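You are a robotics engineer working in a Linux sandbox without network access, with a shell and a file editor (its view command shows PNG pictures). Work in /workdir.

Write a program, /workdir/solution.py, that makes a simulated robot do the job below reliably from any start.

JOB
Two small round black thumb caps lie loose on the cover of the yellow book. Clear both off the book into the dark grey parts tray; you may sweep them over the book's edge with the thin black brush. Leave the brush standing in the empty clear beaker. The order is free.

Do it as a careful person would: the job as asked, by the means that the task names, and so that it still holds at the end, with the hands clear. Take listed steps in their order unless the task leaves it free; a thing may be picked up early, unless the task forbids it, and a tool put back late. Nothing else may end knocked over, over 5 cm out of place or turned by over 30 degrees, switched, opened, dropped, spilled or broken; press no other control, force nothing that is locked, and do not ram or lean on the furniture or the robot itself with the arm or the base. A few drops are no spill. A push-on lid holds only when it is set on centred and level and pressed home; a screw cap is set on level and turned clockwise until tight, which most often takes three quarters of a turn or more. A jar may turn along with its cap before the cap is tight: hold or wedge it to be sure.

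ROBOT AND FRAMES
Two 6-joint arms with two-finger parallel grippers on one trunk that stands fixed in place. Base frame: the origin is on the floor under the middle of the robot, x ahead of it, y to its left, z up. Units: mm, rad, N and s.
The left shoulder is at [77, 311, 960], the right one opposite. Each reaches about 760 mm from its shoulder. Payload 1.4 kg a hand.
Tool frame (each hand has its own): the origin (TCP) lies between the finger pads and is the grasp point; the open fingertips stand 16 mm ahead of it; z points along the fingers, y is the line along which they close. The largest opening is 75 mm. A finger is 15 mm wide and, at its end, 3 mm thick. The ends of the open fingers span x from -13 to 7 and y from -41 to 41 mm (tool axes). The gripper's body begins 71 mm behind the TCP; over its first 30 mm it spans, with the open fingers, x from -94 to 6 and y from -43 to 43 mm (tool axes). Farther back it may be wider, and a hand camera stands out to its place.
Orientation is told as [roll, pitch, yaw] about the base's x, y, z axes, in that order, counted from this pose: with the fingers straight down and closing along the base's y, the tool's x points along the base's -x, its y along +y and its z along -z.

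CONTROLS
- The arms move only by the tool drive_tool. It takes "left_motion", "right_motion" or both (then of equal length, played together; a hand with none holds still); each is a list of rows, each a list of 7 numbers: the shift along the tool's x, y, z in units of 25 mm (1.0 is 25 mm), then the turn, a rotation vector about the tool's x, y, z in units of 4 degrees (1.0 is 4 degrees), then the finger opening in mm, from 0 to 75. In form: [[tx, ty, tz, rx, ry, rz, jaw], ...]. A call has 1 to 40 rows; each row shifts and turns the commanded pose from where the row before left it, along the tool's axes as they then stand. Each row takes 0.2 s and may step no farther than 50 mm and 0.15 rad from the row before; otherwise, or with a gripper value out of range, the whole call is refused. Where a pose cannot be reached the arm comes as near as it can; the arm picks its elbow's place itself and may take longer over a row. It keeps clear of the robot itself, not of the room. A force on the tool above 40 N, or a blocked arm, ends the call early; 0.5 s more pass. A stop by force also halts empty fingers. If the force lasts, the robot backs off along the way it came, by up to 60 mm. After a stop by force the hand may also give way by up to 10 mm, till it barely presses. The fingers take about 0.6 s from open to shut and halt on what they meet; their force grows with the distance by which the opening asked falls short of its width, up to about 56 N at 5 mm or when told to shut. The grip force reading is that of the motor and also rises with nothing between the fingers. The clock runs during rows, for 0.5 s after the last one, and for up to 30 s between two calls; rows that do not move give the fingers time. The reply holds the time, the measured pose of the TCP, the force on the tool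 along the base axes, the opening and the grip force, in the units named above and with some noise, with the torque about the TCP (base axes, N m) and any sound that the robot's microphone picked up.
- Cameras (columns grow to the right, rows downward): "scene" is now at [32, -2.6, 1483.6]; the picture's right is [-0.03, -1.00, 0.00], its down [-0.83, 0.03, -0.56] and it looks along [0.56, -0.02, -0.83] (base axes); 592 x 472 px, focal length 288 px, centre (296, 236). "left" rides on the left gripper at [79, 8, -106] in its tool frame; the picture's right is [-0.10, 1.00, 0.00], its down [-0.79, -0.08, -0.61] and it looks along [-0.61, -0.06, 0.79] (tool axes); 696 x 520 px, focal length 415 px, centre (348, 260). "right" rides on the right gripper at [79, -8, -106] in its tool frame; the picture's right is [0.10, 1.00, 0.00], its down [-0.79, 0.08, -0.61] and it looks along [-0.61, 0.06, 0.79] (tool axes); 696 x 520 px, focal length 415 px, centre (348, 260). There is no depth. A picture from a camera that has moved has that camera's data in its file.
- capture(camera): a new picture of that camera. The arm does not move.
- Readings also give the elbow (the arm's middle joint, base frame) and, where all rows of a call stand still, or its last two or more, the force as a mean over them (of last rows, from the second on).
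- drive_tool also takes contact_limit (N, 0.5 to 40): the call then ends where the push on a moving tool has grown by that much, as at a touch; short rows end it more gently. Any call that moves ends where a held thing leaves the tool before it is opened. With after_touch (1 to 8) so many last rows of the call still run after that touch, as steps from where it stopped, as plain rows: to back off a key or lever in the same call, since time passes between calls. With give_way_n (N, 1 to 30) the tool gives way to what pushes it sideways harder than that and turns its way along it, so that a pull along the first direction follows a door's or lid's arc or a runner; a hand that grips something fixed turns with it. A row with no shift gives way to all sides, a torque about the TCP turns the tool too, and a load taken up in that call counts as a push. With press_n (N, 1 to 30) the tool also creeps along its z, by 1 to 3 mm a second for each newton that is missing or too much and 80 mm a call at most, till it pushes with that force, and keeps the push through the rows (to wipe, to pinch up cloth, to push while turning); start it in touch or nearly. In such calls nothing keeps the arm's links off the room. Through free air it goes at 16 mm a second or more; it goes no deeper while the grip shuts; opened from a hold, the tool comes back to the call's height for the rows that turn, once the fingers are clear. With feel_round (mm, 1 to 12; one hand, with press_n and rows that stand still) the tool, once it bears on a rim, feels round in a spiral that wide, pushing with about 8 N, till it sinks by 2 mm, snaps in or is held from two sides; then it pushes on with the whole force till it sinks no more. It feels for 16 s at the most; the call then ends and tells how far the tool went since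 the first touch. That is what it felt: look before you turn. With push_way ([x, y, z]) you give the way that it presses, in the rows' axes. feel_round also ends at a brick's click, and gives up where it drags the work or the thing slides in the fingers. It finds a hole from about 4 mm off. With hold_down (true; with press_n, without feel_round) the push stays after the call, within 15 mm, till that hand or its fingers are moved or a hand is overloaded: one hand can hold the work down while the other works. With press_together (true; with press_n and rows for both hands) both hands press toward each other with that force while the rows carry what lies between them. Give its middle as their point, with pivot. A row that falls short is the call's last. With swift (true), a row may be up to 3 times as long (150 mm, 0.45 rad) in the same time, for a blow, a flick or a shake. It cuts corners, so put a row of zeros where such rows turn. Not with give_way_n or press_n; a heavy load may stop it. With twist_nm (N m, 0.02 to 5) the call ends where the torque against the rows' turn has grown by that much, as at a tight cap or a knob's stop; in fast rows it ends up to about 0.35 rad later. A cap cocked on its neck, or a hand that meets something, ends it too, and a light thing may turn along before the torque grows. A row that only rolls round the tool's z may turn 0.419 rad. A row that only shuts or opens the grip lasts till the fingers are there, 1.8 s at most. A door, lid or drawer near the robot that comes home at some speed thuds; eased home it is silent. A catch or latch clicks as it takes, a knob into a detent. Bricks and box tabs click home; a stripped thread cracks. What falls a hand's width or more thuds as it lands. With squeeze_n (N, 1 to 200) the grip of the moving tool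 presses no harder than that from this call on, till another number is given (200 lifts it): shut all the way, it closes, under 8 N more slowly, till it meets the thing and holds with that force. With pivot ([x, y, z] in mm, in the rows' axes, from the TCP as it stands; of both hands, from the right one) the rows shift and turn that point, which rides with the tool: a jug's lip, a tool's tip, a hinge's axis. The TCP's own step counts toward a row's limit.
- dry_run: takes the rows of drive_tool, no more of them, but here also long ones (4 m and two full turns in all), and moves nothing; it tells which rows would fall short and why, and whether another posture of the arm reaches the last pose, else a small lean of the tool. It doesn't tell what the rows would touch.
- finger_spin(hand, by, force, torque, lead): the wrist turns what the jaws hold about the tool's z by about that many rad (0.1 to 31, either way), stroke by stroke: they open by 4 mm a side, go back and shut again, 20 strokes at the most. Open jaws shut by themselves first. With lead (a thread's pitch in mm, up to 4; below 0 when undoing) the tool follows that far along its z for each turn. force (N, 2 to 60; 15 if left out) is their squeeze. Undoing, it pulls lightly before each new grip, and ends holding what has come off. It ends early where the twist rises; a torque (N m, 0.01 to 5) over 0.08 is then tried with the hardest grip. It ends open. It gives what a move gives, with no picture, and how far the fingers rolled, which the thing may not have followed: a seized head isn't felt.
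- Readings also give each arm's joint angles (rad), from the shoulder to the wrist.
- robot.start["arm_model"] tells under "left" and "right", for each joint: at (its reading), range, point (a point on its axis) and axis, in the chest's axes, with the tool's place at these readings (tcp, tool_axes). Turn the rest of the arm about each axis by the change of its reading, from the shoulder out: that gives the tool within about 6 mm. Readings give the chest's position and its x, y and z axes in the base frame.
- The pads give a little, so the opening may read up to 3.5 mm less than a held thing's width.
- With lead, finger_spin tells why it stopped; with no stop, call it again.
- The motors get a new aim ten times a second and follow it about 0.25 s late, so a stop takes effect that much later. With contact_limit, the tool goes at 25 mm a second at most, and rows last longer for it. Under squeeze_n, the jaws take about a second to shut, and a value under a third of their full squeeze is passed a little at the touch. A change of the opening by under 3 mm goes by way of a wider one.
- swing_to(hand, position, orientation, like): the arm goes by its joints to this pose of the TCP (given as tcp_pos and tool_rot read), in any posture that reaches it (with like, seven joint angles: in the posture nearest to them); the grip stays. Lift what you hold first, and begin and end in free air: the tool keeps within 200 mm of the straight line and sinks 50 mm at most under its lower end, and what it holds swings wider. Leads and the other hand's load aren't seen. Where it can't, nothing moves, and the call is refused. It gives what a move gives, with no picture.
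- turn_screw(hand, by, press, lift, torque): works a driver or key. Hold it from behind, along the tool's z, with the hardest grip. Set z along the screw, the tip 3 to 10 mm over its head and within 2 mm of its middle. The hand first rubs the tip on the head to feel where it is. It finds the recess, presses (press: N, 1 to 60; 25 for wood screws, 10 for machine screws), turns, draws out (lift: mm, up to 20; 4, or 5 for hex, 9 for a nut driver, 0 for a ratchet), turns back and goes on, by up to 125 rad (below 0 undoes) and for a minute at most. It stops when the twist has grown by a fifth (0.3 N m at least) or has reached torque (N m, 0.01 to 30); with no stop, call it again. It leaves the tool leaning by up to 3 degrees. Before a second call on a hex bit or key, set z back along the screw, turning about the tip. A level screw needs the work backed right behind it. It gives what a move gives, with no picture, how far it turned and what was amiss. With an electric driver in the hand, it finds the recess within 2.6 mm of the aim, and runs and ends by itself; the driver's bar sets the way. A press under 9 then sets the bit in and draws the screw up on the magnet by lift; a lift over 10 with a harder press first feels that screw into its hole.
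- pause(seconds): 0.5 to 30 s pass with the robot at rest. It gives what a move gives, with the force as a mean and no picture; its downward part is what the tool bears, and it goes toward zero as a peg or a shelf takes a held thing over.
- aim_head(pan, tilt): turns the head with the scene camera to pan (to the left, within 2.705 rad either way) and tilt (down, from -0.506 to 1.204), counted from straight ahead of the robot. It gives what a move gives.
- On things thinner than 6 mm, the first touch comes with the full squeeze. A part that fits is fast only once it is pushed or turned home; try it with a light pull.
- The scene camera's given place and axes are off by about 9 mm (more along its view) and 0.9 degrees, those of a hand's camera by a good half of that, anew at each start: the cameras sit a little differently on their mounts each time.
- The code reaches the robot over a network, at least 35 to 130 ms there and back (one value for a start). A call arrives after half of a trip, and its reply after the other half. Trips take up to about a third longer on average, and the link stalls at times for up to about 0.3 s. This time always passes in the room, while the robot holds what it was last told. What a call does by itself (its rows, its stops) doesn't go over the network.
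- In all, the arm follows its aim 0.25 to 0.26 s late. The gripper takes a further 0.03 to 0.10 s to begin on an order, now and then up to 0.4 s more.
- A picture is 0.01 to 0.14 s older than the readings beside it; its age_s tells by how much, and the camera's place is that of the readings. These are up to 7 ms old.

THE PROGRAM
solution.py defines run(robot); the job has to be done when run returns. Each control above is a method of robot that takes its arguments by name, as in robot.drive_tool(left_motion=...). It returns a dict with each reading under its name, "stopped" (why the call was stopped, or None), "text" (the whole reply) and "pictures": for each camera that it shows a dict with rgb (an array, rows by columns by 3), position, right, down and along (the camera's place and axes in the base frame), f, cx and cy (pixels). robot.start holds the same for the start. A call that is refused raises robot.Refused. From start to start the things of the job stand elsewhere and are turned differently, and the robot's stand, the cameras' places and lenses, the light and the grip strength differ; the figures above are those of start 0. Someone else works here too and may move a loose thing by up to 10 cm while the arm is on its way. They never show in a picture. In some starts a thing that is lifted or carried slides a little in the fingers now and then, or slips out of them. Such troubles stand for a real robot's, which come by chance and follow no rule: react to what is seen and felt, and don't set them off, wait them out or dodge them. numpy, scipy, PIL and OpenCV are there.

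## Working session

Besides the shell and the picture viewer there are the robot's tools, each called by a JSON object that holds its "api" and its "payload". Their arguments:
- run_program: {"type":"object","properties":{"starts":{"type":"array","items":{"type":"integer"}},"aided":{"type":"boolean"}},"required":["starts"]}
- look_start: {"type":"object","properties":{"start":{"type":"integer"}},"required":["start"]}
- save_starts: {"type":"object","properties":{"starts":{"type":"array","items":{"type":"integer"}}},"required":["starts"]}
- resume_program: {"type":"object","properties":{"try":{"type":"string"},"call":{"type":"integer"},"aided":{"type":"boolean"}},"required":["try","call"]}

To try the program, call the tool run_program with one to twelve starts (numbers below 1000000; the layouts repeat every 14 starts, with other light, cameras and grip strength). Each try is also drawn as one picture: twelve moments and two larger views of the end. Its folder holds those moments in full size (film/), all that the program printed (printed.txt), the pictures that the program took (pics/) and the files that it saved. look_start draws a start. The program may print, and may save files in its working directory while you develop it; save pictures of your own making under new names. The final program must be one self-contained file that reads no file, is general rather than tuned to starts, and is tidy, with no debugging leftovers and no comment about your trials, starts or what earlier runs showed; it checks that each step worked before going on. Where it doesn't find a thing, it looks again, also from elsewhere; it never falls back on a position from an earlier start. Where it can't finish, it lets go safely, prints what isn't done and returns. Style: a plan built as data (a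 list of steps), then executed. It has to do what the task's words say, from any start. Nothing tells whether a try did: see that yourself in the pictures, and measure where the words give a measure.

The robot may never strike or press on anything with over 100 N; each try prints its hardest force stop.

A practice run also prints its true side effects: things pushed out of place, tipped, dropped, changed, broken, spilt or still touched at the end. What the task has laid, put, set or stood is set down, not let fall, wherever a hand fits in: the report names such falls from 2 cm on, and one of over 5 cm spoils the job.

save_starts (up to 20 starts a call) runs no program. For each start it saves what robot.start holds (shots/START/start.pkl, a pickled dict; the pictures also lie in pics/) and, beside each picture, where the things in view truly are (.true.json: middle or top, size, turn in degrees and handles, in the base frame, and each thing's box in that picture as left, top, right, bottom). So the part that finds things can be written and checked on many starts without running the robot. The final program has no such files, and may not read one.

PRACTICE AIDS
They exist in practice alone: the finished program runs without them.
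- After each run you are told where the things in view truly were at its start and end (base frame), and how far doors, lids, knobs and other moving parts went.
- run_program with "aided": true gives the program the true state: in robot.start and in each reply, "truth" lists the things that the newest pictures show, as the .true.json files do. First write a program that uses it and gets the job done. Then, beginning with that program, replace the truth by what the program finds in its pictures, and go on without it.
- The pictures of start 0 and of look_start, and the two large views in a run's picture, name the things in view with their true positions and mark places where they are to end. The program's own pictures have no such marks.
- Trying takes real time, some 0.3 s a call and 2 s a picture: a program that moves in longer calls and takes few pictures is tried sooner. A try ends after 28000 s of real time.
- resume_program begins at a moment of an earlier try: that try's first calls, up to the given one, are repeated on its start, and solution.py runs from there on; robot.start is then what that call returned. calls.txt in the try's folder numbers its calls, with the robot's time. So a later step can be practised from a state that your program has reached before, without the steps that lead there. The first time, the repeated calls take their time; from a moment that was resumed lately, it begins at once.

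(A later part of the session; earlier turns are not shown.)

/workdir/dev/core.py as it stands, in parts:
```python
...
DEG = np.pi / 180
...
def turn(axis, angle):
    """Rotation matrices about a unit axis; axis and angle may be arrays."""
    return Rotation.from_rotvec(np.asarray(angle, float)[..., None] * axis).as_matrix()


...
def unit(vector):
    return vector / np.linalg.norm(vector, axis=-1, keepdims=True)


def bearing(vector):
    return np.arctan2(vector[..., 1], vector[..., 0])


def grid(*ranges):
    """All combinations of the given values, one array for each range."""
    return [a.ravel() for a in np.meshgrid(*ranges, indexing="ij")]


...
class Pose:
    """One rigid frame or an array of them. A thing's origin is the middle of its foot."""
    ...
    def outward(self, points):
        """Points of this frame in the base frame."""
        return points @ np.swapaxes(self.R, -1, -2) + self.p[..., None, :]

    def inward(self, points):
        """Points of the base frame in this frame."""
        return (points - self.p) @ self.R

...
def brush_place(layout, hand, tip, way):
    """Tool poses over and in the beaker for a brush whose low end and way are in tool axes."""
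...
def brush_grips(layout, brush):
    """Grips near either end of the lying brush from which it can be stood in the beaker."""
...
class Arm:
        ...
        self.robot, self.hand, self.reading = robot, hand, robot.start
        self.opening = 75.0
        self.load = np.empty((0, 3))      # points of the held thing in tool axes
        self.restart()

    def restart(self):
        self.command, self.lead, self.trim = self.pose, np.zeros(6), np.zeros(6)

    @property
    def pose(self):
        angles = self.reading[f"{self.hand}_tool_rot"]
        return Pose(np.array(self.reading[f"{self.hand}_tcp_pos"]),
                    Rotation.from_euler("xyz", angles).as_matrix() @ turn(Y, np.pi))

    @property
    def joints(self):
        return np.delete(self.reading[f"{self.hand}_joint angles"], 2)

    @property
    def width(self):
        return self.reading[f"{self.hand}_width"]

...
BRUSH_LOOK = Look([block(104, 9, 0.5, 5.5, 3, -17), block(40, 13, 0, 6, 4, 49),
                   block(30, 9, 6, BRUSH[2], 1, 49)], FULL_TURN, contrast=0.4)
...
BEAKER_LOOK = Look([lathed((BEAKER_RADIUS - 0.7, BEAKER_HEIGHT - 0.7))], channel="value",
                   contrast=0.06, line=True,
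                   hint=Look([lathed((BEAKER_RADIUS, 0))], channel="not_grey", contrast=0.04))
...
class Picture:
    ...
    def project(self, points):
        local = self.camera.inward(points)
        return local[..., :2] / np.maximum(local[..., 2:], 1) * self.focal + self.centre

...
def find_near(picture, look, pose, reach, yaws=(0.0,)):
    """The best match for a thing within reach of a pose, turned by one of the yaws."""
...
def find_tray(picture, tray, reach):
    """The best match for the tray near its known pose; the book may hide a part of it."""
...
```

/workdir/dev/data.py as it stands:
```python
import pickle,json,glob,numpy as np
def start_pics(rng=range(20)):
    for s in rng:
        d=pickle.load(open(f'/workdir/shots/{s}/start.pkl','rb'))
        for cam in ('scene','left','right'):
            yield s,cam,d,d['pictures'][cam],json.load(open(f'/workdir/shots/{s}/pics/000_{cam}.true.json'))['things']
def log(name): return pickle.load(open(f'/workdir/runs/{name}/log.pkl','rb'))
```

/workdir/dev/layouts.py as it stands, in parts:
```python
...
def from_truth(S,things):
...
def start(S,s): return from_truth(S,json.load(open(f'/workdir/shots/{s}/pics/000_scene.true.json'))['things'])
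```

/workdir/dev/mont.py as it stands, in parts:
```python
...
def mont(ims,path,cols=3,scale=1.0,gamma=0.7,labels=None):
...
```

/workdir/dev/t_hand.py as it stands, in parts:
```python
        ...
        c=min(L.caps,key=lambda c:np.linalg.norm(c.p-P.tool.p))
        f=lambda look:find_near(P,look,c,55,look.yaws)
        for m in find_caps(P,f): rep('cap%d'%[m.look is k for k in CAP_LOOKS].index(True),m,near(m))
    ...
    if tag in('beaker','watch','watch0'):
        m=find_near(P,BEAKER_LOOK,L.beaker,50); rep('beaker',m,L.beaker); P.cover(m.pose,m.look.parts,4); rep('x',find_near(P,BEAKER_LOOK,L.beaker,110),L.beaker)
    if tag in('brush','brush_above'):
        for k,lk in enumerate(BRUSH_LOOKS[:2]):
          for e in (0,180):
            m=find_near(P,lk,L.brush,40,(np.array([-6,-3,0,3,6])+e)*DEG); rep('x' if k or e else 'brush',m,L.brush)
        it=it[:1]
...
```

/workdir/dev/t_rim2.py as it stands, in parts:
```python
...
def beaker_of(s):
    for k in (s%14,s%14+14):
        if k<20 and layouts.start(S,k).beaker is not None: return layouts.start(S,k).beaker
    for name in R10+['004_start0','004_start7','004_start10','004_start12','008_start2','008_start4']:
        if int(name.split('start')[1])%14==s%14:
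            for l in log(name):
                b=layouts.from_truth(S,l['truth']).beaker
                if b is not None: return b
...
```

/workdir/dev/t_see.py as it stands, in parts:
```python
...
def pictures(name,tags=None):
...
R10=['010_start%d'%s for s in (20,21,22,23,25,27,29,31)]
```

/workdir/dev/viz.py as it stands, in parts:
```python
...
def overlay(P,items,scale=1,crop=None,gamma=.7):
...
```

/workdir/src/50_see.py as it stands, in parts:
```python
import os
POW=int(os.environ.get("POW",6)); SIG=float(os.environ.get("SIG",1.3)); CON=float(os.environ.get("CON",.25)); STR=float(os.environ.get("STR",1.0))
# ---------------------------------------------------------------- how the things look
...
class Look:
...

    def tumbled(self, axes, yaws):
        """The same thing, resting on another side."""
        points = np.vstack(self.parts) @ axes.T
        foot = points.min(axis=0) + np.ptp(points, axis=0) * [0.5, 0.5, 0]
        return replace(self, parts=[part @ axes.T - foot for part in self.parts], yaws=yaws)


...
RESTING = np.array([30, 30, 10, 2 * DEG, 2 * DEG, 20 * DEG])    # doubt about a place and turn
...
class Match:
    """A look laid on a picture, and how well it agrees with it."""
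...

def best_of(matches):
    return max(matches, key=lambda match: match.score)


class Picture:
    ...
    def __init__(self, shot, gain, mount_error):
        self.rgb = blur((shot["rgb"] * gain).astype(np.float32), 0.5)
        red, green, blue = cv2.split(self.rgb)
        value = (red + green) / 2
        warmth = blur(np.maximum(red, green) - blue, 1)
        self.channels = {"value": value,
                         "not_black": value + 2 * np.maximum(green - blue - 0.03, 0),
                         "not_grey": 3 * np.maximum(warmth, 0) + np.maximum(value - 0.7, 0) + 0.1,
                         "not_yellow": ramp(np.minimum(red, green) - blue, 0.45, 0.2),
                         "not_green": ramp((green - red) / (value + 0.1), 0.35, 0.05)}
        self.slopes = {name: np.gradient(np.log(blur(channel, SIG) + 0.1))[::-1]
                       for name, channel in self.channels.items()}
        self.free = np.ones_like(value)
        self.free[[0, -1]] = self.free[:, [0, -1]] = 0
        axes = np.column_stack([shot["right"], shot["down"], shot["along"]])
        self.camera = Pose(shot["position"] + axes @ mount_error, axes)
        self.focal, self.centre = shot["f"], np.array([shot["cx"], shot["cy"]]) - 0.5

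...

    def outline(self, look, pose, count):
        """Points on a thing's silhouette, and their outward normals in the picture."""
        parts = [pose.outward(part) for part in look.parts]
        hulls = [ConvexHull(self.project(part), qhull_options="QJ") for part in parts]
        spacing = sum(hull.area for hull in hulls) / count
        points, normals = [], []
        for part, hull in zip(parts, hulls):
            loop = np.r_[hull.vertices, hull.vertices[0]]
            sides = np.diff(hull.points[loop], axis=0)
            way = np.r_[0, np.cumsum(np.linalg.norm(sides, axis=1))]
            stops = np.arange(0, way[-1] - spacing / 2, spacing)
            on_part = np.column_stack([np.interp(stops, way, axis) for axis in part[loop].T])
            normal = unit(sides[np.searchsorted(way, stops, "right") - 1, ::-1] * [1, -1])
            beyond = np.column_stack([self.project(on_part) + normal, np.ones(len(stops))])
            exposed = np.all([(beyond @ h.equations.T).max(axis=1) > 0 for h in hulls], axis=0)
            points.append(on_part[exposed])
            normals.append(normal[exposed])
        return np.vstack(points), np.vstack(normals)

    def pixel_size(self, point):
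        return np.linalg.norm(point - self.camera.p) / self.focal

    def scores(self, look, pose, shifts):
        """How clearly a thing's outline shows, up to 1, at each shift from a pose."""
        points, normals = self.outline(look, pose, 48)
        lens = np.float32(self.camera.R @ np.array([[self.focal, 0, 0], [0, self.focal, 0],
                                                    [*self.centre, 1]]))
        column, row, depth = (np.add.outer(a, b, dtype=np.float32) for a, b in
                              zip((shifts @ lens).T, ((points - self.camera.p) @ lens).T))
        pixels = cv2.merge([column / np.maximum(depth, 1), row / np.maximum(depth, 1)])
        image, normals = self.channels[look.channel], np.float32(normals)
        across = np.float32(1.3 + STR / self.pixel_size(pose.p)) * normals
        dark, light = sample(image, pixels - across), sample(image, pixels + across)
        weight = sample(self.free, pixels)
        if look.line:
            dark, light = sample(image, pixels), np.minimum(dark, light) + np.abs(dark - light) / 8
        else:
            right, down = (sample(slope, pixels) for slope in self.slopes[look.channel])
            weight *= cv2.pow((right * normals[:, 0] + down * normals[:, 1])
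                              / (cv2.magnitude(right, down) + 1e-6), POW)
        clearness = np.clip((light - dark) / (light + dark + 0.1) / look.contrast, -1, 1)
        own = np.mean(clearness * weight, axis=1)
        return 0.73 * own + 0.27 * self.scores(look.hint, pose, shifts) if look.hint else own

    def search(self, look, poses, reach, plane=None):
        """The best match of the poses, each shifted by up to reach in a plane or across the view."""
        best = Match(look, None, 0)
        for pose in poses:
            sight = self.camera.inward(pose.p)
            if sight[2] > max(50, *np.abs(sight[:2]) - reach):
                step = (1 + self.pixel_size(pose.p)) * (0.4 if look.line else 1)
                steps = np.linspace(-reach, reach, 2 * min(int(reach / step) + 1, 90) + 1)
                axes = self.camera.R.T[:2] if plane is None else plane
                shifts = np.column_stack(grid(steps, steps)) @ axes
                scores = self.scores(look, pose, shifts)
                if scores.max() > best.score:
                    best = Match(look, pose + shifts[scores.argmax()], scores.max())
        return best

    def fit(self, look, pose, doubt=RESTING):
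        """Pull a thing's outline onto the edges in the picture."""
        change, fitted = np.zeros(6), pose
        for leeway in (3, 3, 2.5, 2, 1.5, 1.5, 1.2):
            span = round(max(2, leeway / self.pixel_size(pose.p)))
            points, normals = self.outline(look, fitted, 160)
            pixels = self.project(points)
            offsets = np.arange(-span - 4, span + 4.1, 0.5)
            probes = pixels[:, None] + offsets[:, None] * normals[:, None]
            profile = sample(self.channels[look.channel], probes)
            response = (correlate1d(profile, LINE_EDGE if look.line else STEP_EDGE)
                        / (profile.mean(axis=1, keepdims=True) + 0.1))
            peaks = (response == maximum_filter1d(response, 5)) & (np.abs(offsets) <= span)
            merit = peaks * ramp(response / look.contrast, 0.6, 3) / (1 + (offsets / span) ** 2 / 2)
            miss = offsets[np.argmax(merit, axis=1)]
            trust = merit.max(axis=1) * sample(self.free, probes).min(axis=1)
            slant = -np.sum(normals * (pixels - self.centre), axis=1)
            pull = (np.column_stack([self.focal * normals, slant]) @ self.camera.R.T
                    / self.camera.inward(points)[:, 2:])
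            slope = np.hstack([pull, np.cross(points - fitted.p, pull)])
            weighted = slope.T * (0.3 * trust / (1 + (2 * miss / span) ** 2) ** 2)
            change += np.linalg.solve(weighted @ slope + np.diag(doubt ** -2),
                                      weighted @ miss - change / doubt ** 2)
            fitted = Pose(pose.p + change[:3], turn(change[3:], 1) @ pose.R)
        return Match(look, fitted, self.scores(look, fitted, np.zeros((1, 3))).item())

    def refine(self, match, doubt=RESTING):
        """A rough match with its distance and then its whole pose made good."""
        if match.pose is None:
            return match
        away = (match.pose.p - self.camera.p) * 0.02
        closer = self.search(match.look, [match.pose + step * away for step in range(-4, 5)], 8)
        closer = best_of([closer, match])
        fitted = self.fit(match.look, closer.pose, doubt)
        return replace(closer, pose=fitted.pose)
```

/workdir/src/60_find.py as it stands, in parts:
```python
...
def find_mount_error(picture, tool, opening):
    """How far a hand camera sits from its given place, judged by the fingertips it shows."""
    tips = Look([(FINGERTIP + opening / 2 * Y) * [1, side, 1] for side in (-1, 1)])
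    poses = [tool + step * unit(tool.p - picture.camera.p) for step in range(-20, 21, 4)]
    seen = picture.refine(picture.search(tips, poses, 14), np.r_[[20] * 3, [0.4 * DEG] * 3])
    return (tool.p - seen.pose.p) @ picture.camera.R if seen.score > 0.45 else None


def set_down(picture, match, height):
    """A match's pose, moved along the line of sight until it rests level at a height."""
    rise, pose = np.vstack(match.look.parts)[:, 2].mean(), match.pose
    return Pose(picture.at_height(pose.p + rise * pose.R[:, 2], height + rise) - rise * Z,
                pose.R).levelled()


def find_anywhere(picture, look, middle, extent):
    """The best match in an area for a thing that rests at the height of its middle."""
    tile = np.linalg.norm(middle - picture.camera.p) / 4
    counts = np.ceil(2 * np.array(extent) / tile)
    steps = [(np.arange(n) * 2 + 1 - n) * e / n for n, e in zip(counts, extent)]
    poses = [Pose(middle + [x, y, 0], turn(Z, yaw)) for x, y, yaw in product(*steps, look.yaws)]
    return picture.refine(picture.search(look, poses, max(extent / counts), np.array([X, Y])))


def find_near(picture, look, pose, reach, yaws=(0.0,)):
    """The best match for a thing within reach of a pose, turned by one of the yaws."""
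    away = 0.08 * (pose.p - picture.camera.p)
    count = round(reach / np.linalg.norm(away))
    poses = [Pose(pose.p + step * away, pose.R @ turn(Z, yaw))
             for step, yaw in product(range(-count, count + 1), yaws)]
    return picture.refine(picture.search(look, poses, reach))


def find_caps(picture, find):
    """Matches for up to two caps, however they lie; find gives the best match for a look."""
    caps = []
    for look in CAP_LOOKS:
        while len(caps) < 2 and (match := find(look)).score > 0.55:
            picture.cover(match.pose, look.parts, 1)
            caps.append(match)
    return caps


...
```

View /workdir/pics/m0.png

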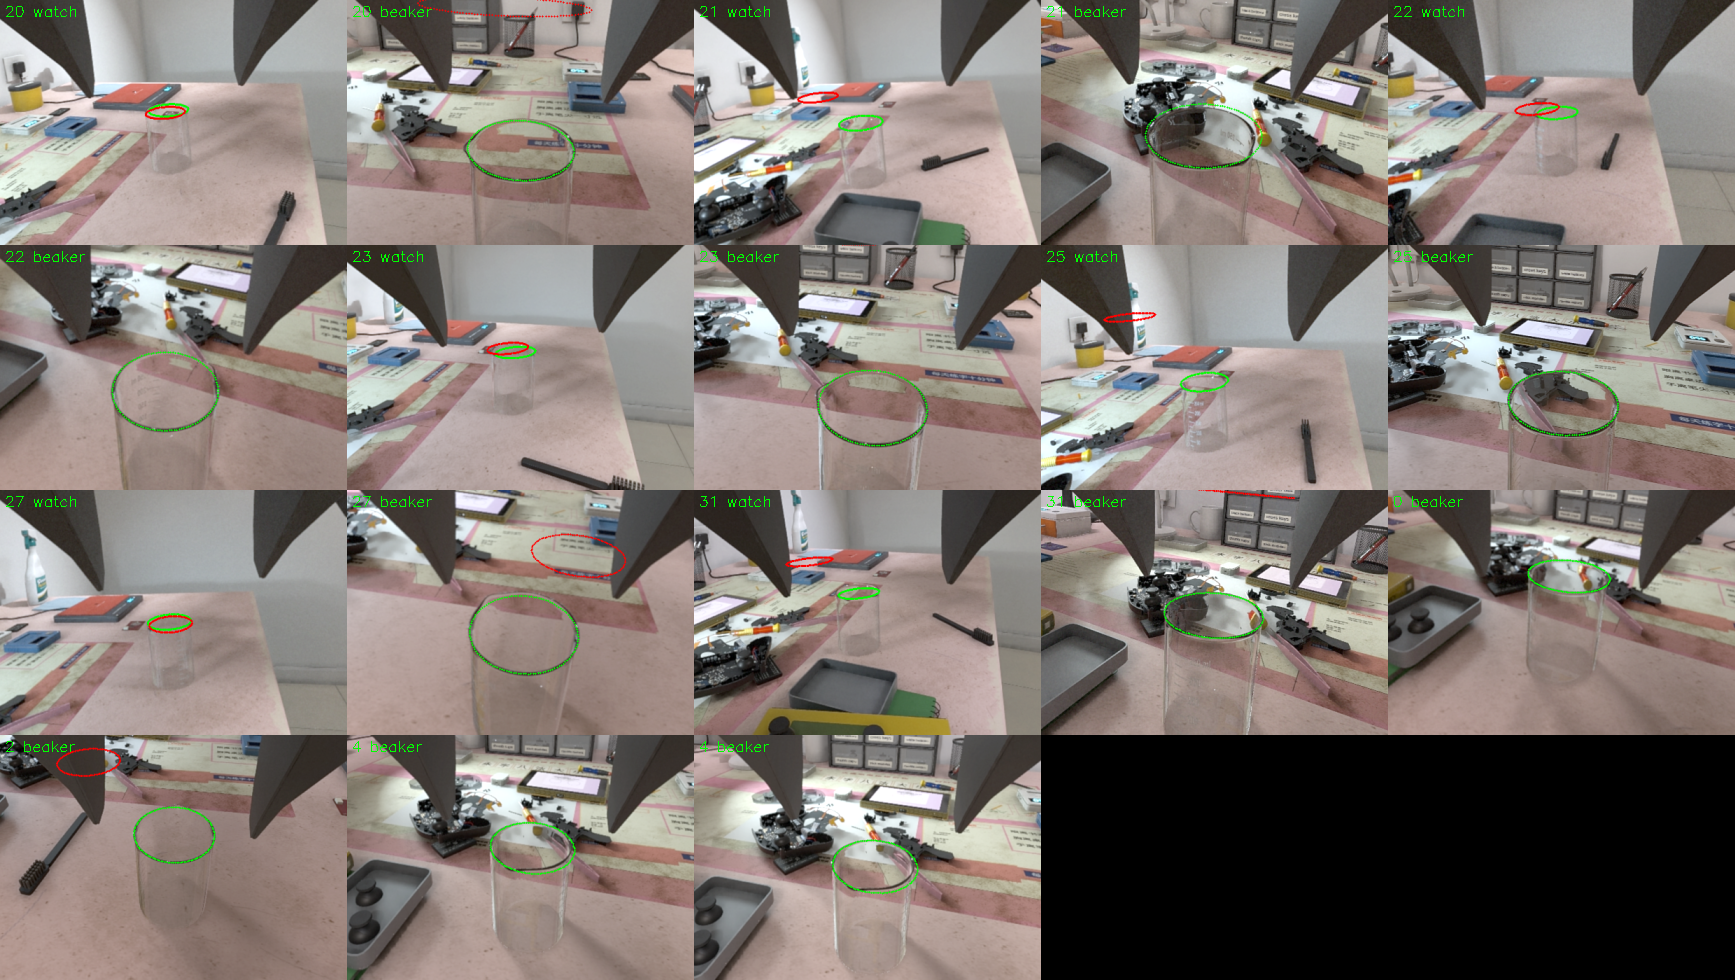

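View /workdir/pics/m1.png

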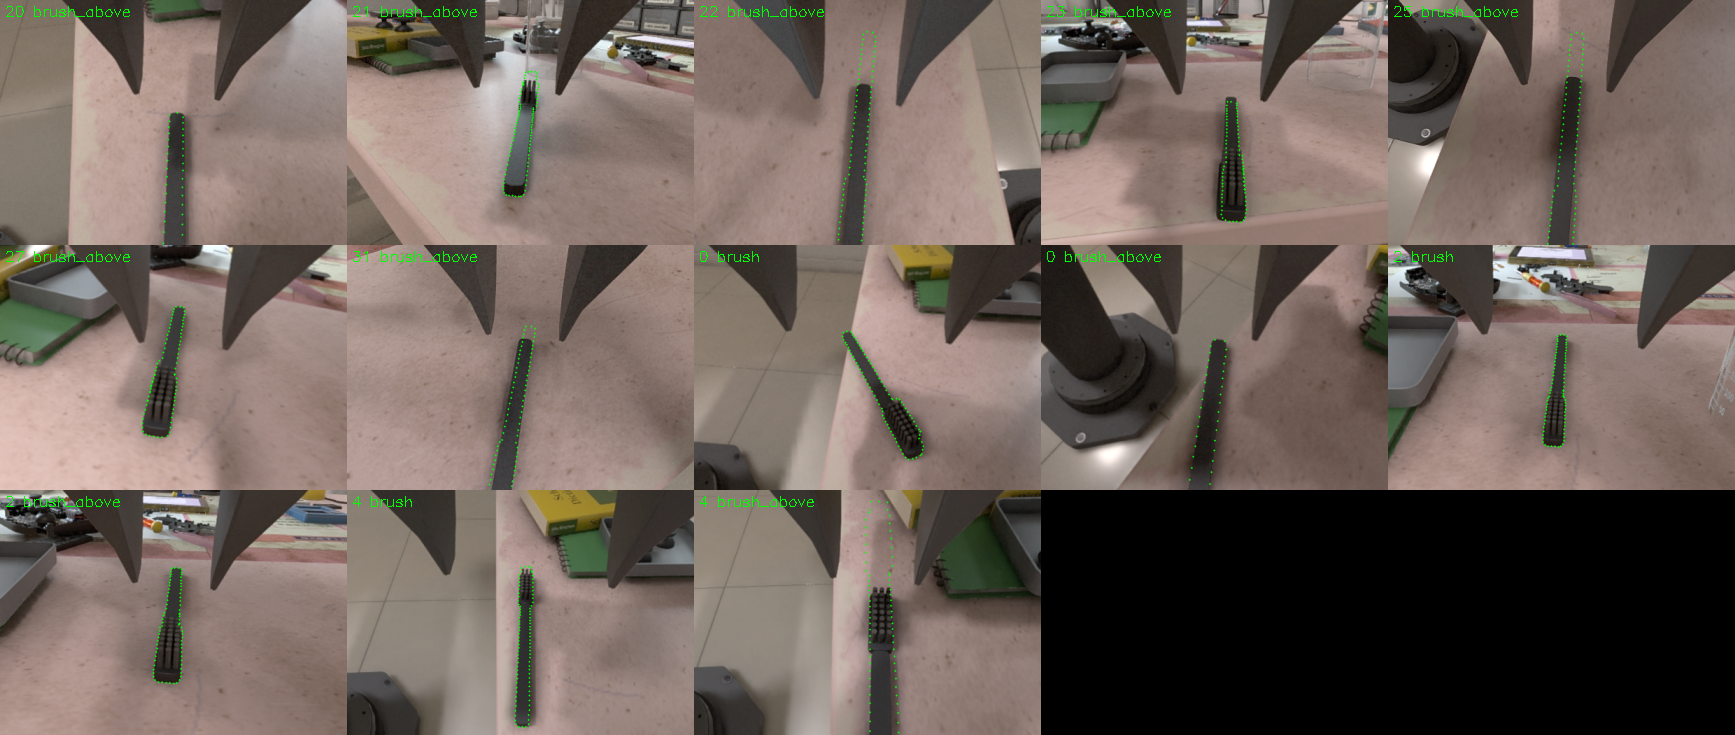

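```bash
cd /workdir && cat > dev/t_zoom3.py <<'E'
from t_see import *
ims=[];lab=[]
for name,tag,k in [('008_start0','brush',0),('008_start2','brush',0),('008_start4','brush',0),('010_start21','brush_above',0),('010_start23','brush_above',0),('010_start27','brush_above',0),('010_start21','watch',0),('008_start2','beaker',0)]:
    i,l,P=list(pictures(name,[tag]))[k]; L=layouts.from_truth(S,l['truth'])
    m,m2=[find_near(P,BRUSH_LOOK,L.brush,40,(np.array([-6,-3,0,3,6])+e)*DEG) for e in (0,180)]
    u=P.project(m.pose.outward(np.vstack(m.look.parts))); r=np.ptp(u,axis=0).max()*.6
    ims.append(overlay(P,[(m.look,m.pose,(0,255,0))],225/r,((u.min(0)+u.max(0))/2,r),1)); lab.append(name+' %.2f %.2f %s'%(m.score,m2.score,(m.pose.p-L.brush.p).round()))
mont(ims,'pics/m.png',cols=4,labels=lab,gamma=.6)
E
./py dev/t_zoom3.py
```

```text
(no output)
```

View /workdir/pics/m.png

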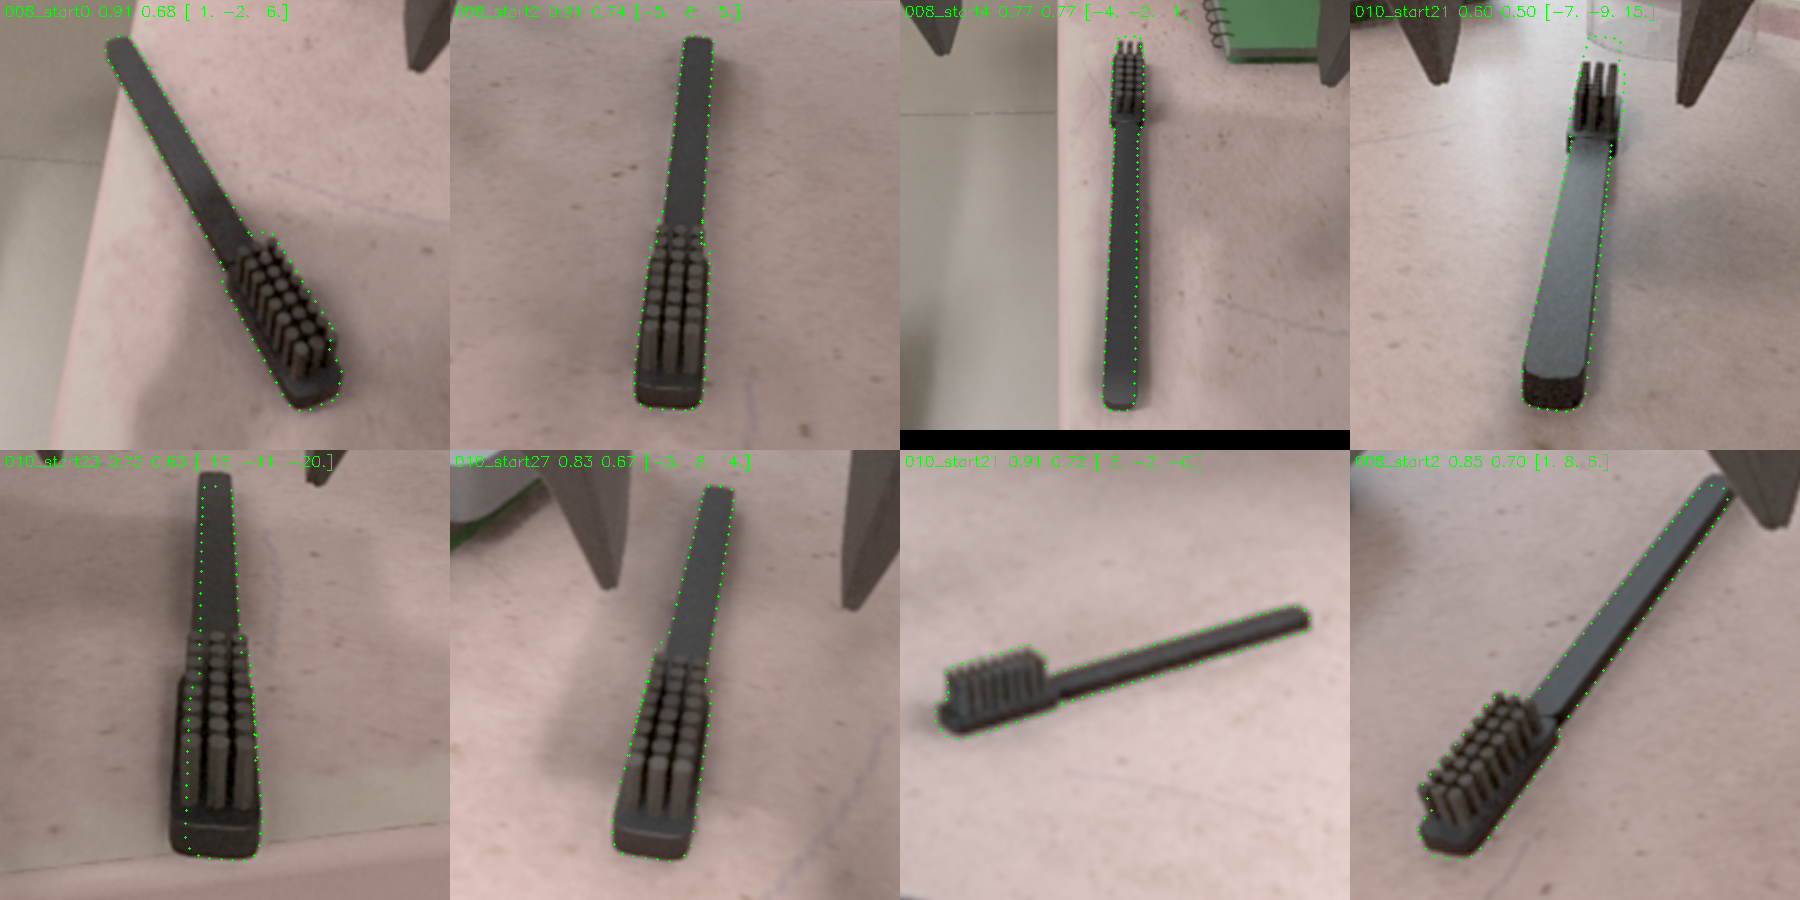

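```bash
cd /workdir && ./py - <<'E'
s=open('src/50_see.py').read()
a=s.index('    def outline('); b=s.index('    def pixel_size')
s=s[:a]+'''    def outline(self, look, pose, count):
        """Points on a thing's silhouette, denser at its corners, and their outward normals."""
        parts = [pose.outward(part) for part in look.parts]
        hulls = [ConvexHull(self.project(part), qhull_options="QJ") for part in parts]
        starts = np.vstack([part[hull.vertices] for part, hull in zip(parts, hulls)])
        ends = np.vstack([part[np.roll(hull.vertices, -1)] for part, hull in zip(parts, hulls)])
        sides = self.project(ends) - self.project(starts)
        way = np.r_[0, np.cumsum(np.linalg.norm(sides, axis=1) ** EXP)]
        share, side = np.modf(np.interp((np.arange(count) + 0.5) / count * way[-1], way,
                                        np.arange(len(way))))
        side = side.astype(int)
        points = starts[side] + share[:, None] * (ends - starts)[side]
        normals = unit(sides[side, ::-1] * [1, -1])
        beyond = np.column_stack([self.project(points) + normals, np.ones(count)])
        exposed = np.all([(beyond @ hull.equations.T).max(axis=1) > 0 for hull in hulls], axis=0)
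        return points[exposed], normals[exposed]

'''+s[b:]
s=s.replace('POW=int(','EXP=float(os.environ.get("EXP",.7)); POW=int(').replace('self.outline(look, pose, 48)','self.outline(look, pose, 36 + 12 * len(look.parts))').replace('fitted, 160)','fitted, 200)')
a=s.index('    def search('); b=s.index('    def fit(')
s=s[:a]+'''    def search(self, look, pose, reach, plane=None):
        """The best match as a pose is shifted by up to reach, in a plane or across the view."""
        sight = self.camera.inward(pose.p)
        if sight[2] < max(50, *np.abs(sight[:2]) - reach):
            return Match(look, pose, 0)
        step = (1 + self.pixel_size(pose.p)) * (0.5 if look.line else 1)
        steps = np.linspace(-reach, reach, 2 * min(int(reach / step) + 1, 90) + 1)
        shifts = np.column_stack(grid(steps, steps)) @ (plane or self.camera.R.T[:2])
        scores = self.scores(look, pose, shifts)
        return Match(look, pose + shifts[scores.argmax()], scores.max())

'''+s[b:]
a=s.index('    def refine(')
s=s[:a]+'''    def find(self, look, poses, reach, plane=None, doubt=RESTING):
        """Search around each pose, fit the most promising matches and give the best."""
        rough = sorted((self.search(look, pose, reach, plane) for pose in poses),
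                       key=lambda match: -match.score)
        return best_of(self.fit(look, match.pose, doubt) if match.score > 0 else match
                       for match in rough[:8])


'''
s=s.replace("def fit(self, look, pose, doubt=RESTING)","def fit(self, look, pose, doubt)")
open('src/50_see.py','w').write(s)
s=open('src/60_find.py').read()
s=s.replace("picture.refine(picture.search(tips, poses, 14), np.r_","picture.find(tips, poses, 14, doubt=np.r_")
s=s.replace("picture.refine(picture.search(look, poses, max(extent / counts), np.array([X, Y])))","picture.find(look, poses, max(extent / counts), plane=(X, Y))")
a=s.index('def find_near'); b=s.index('def find_caps')
s=s[:a]+'''def find_near(picture, look, pose, reach, yaws=(0.0,), nods=(-3 * DEG, 0.0, 3 * DEG)):
    """The best match within reach of a pose, for these turns of it and nods of the camera."""
    away = 0.06 * (pose.p + look.height * pose.R[:, 2] - picture.camera.p)
    count = round(reach / np.linalg.norm(away))
    poses = [Pose(pose.p + step * away, turn(picture.camera.R[:, 0], nod) @ pose.R @ turn(Z, yaw))
             for step, yaw, nod in product(range(-count, count + 1), yaws, nods)]
    return picture.find(look, poses, reach)


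'''+s[b:]
s=s.replace("rise, pose = np.vstack(match.look.parts)[:, 2].mean(), match.pose","rise, pose = match.look.height, match.pose")
open('src/60_find.py','w').write(s)
s=open('src/50_see.py').read()
s=s.replace('''    def tumbled(''','''    @property
    def height(self):
        """How far the middle of its outline lies over its foot."""
        return np.vstack(self.parts)[:, 2].mean()

    def tumbled(''')
open('src/50_see.py','w').write(s)
s=open('dev/t_hand.py').read()
s=s.replace("find_near(P,look,c,55,look.yaws)","find_near(P,look,c,55,look.yaws,(0,))").replace("BEAKER_LOOK,L.beaker,110)","BEAKER_LOOK,L.beaker+60*P.camera.R[:,0],50)").replace("find_near(P,lk,L.brush,40,","find_near(P,lk,L.brush,25,").replace("BRUSH_LOOKS[:2]","BRUSH_LOOKS[:1]").replace("print(o","print(o,'%.1fs'%(time.time()-t)")
open('dev/t_hand.py','w').write(s)
E
./mk; (./py dev/t_hand.py beaker,watch,watch0 0 > /tmp/a0 & ./py dev/t_hand.py brush,brush_above,tray_above 1 > /tmp/a1; wait); sort -k2,2 /tmp/a0 /tmp/a1 | paste - -
```

```text
 0 beaker |beaker 0.50 -11,0,11 |x 0.26 2.1s	 2 beaker |beaker 0.68 15,6,3 |x 0.10 2.8s
 4 beaker |beaker 0.54 -3,-5,-10 |x 0.14 2.3s	 4 beaker |beaker 0.59 -2,-3,-10 |x 0.15 2.6s
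20 beaker |beaker 0.43 -3,-0,-1 |x 0.13 5.0s	21 beaker |beaker 0.27 6,7,6 |x 0.19 5.5s
22 beaker |beaker 0.55 9,3,1 |x 0.06 5.1s	23 beaker |beaker 0.63 3,-0,-6 |x 0.15 5.1s
25 beaker |beaker 0.58 -2,-0,-9 |x 0.15 5.2s	27 beaker |beaker 0.56 16,6,7 |x 0.06 5.5s
31 beaker |beaker 0.52 6,6,10 |x 0.13 2.9s	 0 brush |brush 0.93 2,3,-1 |x 0.63 0.7s
 2 brush |brush 0.92 -4,8,14 |x 0.71 0.7s	 4 brush |brush 0.78 -4,-2,-1 |x 0.69 0.5s
 0 brush_above |brush 0.31 -2,-1,6 |x 0.45 1.0s	 2 brush_above |brush 0.87 -6,3,13 |x 0.72 0.8s
 4 brush_above |brush 0.35 4,-4,9 |x 0.22 0.9s	20 brush_above |brush 0.28 5,-2,8 |x 0.38 1.1s
21 brush_above |brush 0.64 -5,-6,11 |x 0.59 0.8s	22 brush_above |brush 0.37 -2,1,5 |x 0.47 0.9s
23 brush_above |brush 0.88 -5,-5,-1 |x 0.69 0.9s	25 brush_above |brush 0.35 -2,-8,10 |x 0.43 0.9s
27 brush_above |brush 0.85 -4,8,14 |x 0.67 0.8s	31 brush_above |brush 0.43 7,-1,5 |x 0.48 0.7s
 0 tray_above |tray 0.68 1,-6,7 1.3s	 0 tray_above |tray 0.76 1,-5,7 1.6s
 2 tray_above |tray 0.51 7,5,-6 1.8s	 2 tray_above |tray 0.53 6,5,-6 1.7s
 2 tray_above |tray 0.54 6,5,-6 1.6s	 2 tray_above |tray 0.60 6,5,-6 1.8s
 4 tray_above |tray 0.43 13,-2,-6 1.6s	 4 tray_above |tray 0.60 2,2,-6 0.9s
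20 tray_above |tray 0.58 4,-6,-0 1.7s	21 tray_above |tray 0.64 2,-9,-1 1.7s
22 tray_above |tray 0.57 5,-6,3 1.7s	23 tray_above |tray 0.31 6,-4,-4 2.2s
25 tray_above |tray 0.32 2,1,-5 1.8s	27 tray_above |tray 0.41 15,18,11 2.5s
29 tray_above |tray 0.47 4,-7,-6 1.7s	31 tray_above |tray 0.48 4,-11,13 1.8s
20 watch |beaker 0.30 9,-33,6 |x 0.14 1.4s	21 watch |beaker 0.54 3,2,-4 |x 0.29 1.4s
22 watch |beaker 0.64 4,-13,16 |x 0.18 1.5s	23 watch |beaker 0.50 12,-15,24 |x 0.17 1.5s
25 watch |beaker 0.50 3,12,-21 |x 0.23 1.3s	27 watch |beaker 0.53 -0,-3,-19 |x 0.15 1.4s
31 watch |beaker 0.36 9,-16,34 |x 0.15 1.4s	 0 watch0 |beaker 0.36 -8,-3,13 |x 0.31 1.4s
 2 watch0 |beaker 0.40 -5,9,-17 |x 0.22 1.4s	 4 watch0 |beaker 0.28 -5,-4,-11 |x 0.25 1.3s
```

```bash
cd /workdir && ./py - <<'E'
s=open('src/50_see.py').read()
a=s.index('    def find(')
s=s[:a]+'''    def variants(self, match):
        """Poses a little nearer and farther than a match, and tilted as the camera may be."""
        rise = match.look.height * match.pose.R[:, 2]
        middle = match.pose.p + rise
        for depth, nod, roll in product((-0.06, -0.03, 0, 0.03), (-3.5, 0, 3.5), (-3.5, 0, 3.5)):
            tilt = turn(self.camera.R @ [nod, 0, roll], DEG)
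            yield Pose(middle + depth * (middle - self.camera.p) - tilt @ rise, tilt @ match.pose.R)

    def find(self, look, poses, reach, plane=None, doubt=RESTING):
        """Search around each pose, vary and fit the most promising matches, and give the best."""
        matches = ranked(self.search(look, pose, reach, plane) for pose in poses)
        if matches[0].score <= 0:
            return matches[0]
        if self.tilted:
            matches = ranked(self.search(look, pose, 5)
                             for match in matches[:4] for pose in self.variants(match))
        return ranked(self.fit(look, match.pose, doubt) for match in matches[:6]
                      if match.score > 0)[0]


'''
s=s.replace('''def best_of(matches):
    return max(matches, key=lambda match: match.score)
''','''def ranked(matches):
    return sorted(matches, key=lambda match: -match.score)


def best_of(matches):
    return ranked(matches)[0]
''')
s=s.replace("        self.free = np.ones_like(value)\n","        self.free = np.ones_like(value)\n        self.tilted = np.any(mount_error)\n")
open('src/50_see.py','w').write(s)
s=open('src/60_find.py').read()
a=s.index('def find_near'); b=s.index('def find_caps')
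s=s[:a]+'''def find_near(picture, look, pose, reach, yaws=(0.0,)):
    """The best match for a thing within reach of a pose, turned by one of the yaws."""
    away = 0.05 * (pose.p + look.height * pose.R[:, 2] - picture.camera.p)
    count = round(reach / np.linalg.norm(away))
    poses = [Pose(pose.p + step * away, pose.R @ turn(Z, yaw))
             for step, yaw in product(range(-count, count + 1), yaws)]
    return picture.find(look, poses, reach)


'''+s[b:]
open('src/60_find.py','w').write(s)
s=open('dev/t_hand.py').read()
s=s.replace("look.yaws,(0,))","look.yaws)")
open('dev/t_hand.py','w').write(s)
E
./mk; (./py dev/t_hand.py beaker,watch,watch0 0 > /tmp/a0 & ./py dev/t_hand.py brush,brush_above,tray_above 1 > /tmp/a1; wait); sort -k2,2 /tmp/a0 /tmp/a1 | sed 's/|[a-z]* /|/g' | paste - - -
```

```text
 0 beaker |0.51 -11,1,11 |0.32 1.9s	 2 beaker |0.65 15,6,3 |0.07 1.8s	 4 beaker |0.56 -1,-5,-11 |0.18 1.6s
 4 beaker |0.60 0,-3,-11 |0.10 1.3s	20 beaker |0.50 3,-3,-2 |0.09 2.9s	21 beaker |0.30 9,7,5 |0.16 3.0s
22 beaker |0.55 10,3,1 |0.13 3.0s	23 beaker |0.63 3,-0,-6 |0.13 3.2s	25 beaker |0.57 -2,-0,-9 |0.16 3.1s
27 beaker |0.59 17,6,6 |0.04 2.4s	31 beaker |0.46 7,7,10 |0.22 2.4s	 0 brush |0.91 1,-1,4 |0.63 0.6s
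 2 brush |0.92 -4,8,14 |0.74 0.6s	 4 brush |0.78 -4,-5,6 |0.75 0.7s	 0 brush_above |0.31 -5,3,-2 |0.45 0.8s
 2 brush_above |0.82 -5,3,12 |0.70 0.6s	 4 brush_above |0.37 4,-3,8 |0.23 0.9s	20 brush_above |0.29 5,-4,10 |0.38 0.7s
21 brush_above |0.66 -6,-8,11 |0.62 0.6s	22 brush_above |0.38 -2,2,8 |0.51 0.8s	23 brush_above |0.91 -6,-4,-1 |0.69 0.8s
25 brush_above |0.36 -2,-5,7 |0.46 0.8s	27 brush_above |0.86 -5,8,15 |0.67 0.7s	31 brush_above |0.42 8,-2,-4 |0.49 0.8s
 0 tray_above |0.68 1,-6,7 0.7s	 0 tray_above |0.76 1,-5,7 0.9s	 2 tray_above |0.53 7,5,-6 1.0s
 2 tray_above |0.55 6,5,-6 0.7s	 2 tray_above |0.56 6,5,-6 0.9s	 2 tray_above |0.61 6,5,-6 0.7s
 4 tray_above |0.47 10,-2,-5 1.0s	 4 tray_above |0.61 2,2,-6 0.7s	20 tray_above |0.58 4,-6,-0 0.6s
21 tray_above |0.64 2,-9,-1 0.6s	22 tray_above |0.57 5,-6,3 0.8s	23 tray_above |0.31 11,-4,-4 1.0s
25 tray_above |0.31 27,22,-22 0.9s	27 tray_above |0.41 12,18,10 1.0s	29 tray_above |0.45 3,-7,-6 0.9s
31 tray_above |0.48 4,-11,13 0.9s	20 watch |0.43 5,-11,13 |0.19 0.8s	21 watch |0.54 1,2,-3 |0.33 1.0s
22 watch |0.63 6,-15,16 |0.18 1.1s	23 watch |0.60 12,-11,25 |0.20 1.1s	25 watch |0.52 4,10,-22 |0.20 1.1s
27 watch |0.53 0,-5,-20 |0.10 0.8s	31 watch |0.37 10,-19,33 |0.21 0.8s	 0 watch0 |0.37 -2,2,15 |0.37 1.4s
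 2 watch0 |0.37 1,7,-24 |0.23 1.2s	 4 watch0 |0.30 -14,11,-7 |0.26 0.9s	
```

```bash
cd /workdir && cat > dev/t_zoom4.py <<'E'
from t_see import *
ims=[];lab=[]
for name,tag,k in [('010_start21','beaker',0),('010_start31','watch',0),('008_start0','watch0',0),('008_start4','watch0',0),('010_start23','tray_above',0),('010_start25','tray_above',0),('010_start27','tray_above',0),('008_start4','tray_above',0)]:
    i,l,P=list(pictures(name,[tag]))[k]; L=layouts.from_truth(S,l['truth'])
    m=find_tray(P,L.tray,45) if 'tray' in tag else find_near(P,BEAKER_LOOK,L.beaker,50)
    u=P.project(m.pose.outward(np.vstack(m.look.parts))); r=np.ptp(u,axis=0).max()*(.55 if 'tray' in tag else .8)
    ims.append(overlay(P,[(m.look,m.pose,(0,255,0))],210/r,((u.min(0)+u.max(0))/2,r),1)); lab.append(name+' %.2f'%(m.score))
mont(ims,'pics/m.png',cols=4,labels=lab,gamma=.6)
E
./py dev/t_zoom4.py
```

```text
(no output)
```

View /workdir/pics/m.png

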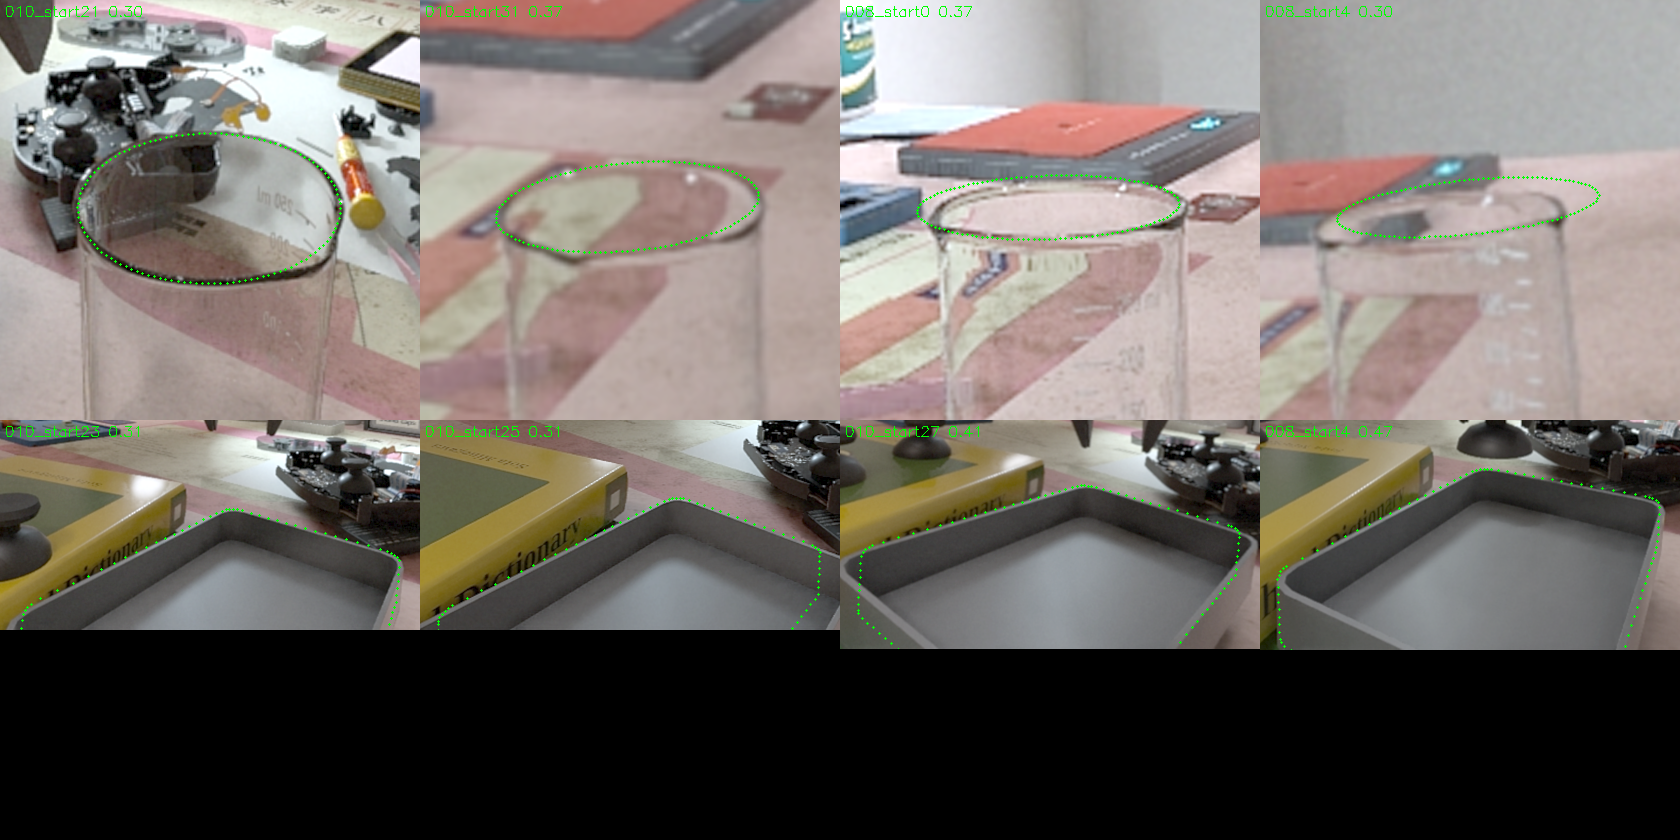

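```bash
cd /workdir && cat > dev/t_grips.py <<'E'
from t_rim2 import *
for s in range(14):
    L=layouts.start(S,s); L.beaker=beaker_of(s); b=L.brush
    if b is None:
        for n in R10+['004_start0','004_start7','004_start10','004_start12','008_start2','008_start4']:
            if int(n.split('start')[1])%14==s: b=[layouts.from_truth(S,l['truth']).brush for l in log(n) if l['cam']=='scene'][0]
    if b is None or L.beaker is None: print(s,'none'); continue
    L.brush=None; G=brush_grips(L,b); o='%2d %s yaw %4.0f beaker %s'%(s,b.p[:2],bearing(b.R[:,0])/DEG,L.beaker.p[:2].round())
    for e in (1,-1):
        g=[g for g in G if g.info[0]==e]
        if not g: o+=' | none'; continue
        g=g[0]; way=-e*b.R[:,0]; ov,ins,c=brush_place(L,g.hand,g.tool.inward(b.p+69*way+3*Z),way@g.tool.R)
        o+=' | %s %s %.1f z%s lean %.0f'%(g.hand[0],g.info[1:],g.cost,ins.R[:,2],np.arccos(-(ins.R@(way@g.tool.R))[2])/DEG)
    print(o)
E
./py dev/t_grips.py
```

```text
 0 [ 534. -116.] yaw  -63 beaker [ 710. -122.] | r (-1, 10, 0.6) 1.2 z[ 0.9 -0.5  0. ] lean 10 | r (-1, 0, 0.2) 0.3 z[ 0.9 -0.5 -0.1] lean 4
 1 [532. -89.] yaw -157 beaker [ 638. -258.] | r (1, 30, 0.0) 0.4 z[ 0.3  0.8 -0.5] lean 4 | r (-1, 20, 2.5) 5.3 z[ 0.9  0.5 -0. ] lean 22
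 2 [ 671. -112.] yaw  174 beaker [ 618. -259.] | r (1, 35, 0.0) 0.2 z[ 0.3  0.8 -0.5] lean 4 | none
 3 [ 517. -214.] yaw  140 beaker [ 667. -104.] | r (1, 45, 0.0) 3.1 z[ 0.3  0.7 -0.6] lean 16 | r (-1, 5, 0.2) 0.5 z[ 1. -0.  0.] lean 4
 4 [ 479. -120.] yaw   84 beaker [ 665. -174.] | r (-1, 5, 0.0) 0.3 z[ 0.9 -0.5  0. ] lean 4 | r (-1, -15, 0.3) 0.4 z[ 0.8 -0.5 -0.3] lean 4
 5 [598. -94.] yaw -105 beaker [ 704. -253.] | r (1, 35, 0.0) 2.7 z[ 0.5 -0.6 -0.6] lean 16 | r (-1, 40, 4.3) inf z[0.7 0.7 0.3] lean 22
 6 [ 506. -134.] yaw -105 beaker [ 674. -256.] | r (1, 35, 0.0) 1.6 z[ 0.5 -0.7 -0.6] lean 10 | r (-1, 10, 0.0) 0.6 z[ 0.9 -0.5  0. ] lean 10
 7 [ 496. -135.] yaw   40 beaker [634. -50.] | r (-1, 25, 0.0) 5.1 z[0.5 0.9 0.1] lean 22 | r (1, 40, 0.0) 1.7 z[ 0.2  0.8 -0.6] lean 16
 8 [ 492. -197.] yaw   83 beaker [ 576. -128.] | r (-1, 45, 6.2) inf z[ 0.7 -0.   0.7] lean 4 | r (-1, -15, 0.0) 0.1 z[ 0.5  0.9 -0.2] lean 4
 9 [ 523. -100.] yaw  167 beaker [ 633. -249.] | r (1, 35, 0.0) 0.4 z[ 0.4 -0.7 -0.5] lean 4 | r (-1, 20, 0.0) 2.7 z[ 0.9 -0.5 -0. ] lean 22
10 [ 476. -147.] yaw  163 beaker [ 595. -203.] | r (1, 30, 0.0) 0.3 z[ 0.2  0.9 -0.5] lean 4 | l (-1, 45, 1.1) inf z[ 0.7 -0.6  0.4] lean 22
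11 [ 530. -262.] yaw  -83 beaker [ 682. -248.] | r (-1, -5, 0.0) 0.1 z[ 0.8 -0.6 -0.1] lean 4 | r (-1, -15, 0.0) 0.1 z[ 0.7 -0.6 -0.3] lean 4
12 [ 549. -309.] yaw -116 beaker [ 591. -158.] | r (-1, -15, 0.0) 0.1 z[ 0.8 -0.5 -0.3] lean 4 | r (-1, 25, 0.3) 6.4 z[0.5 0.9 0.1] lean 22
13 [578. -74.] yaw -167 beaker [ 613. -280.] | r (1, 30, 0.0) 0.1 z[ 0.3  0.8 -0.5] lean 4 | r (-1, 35, 0.0) inf z[ 0.8 -0.   0.6] lean 4
```

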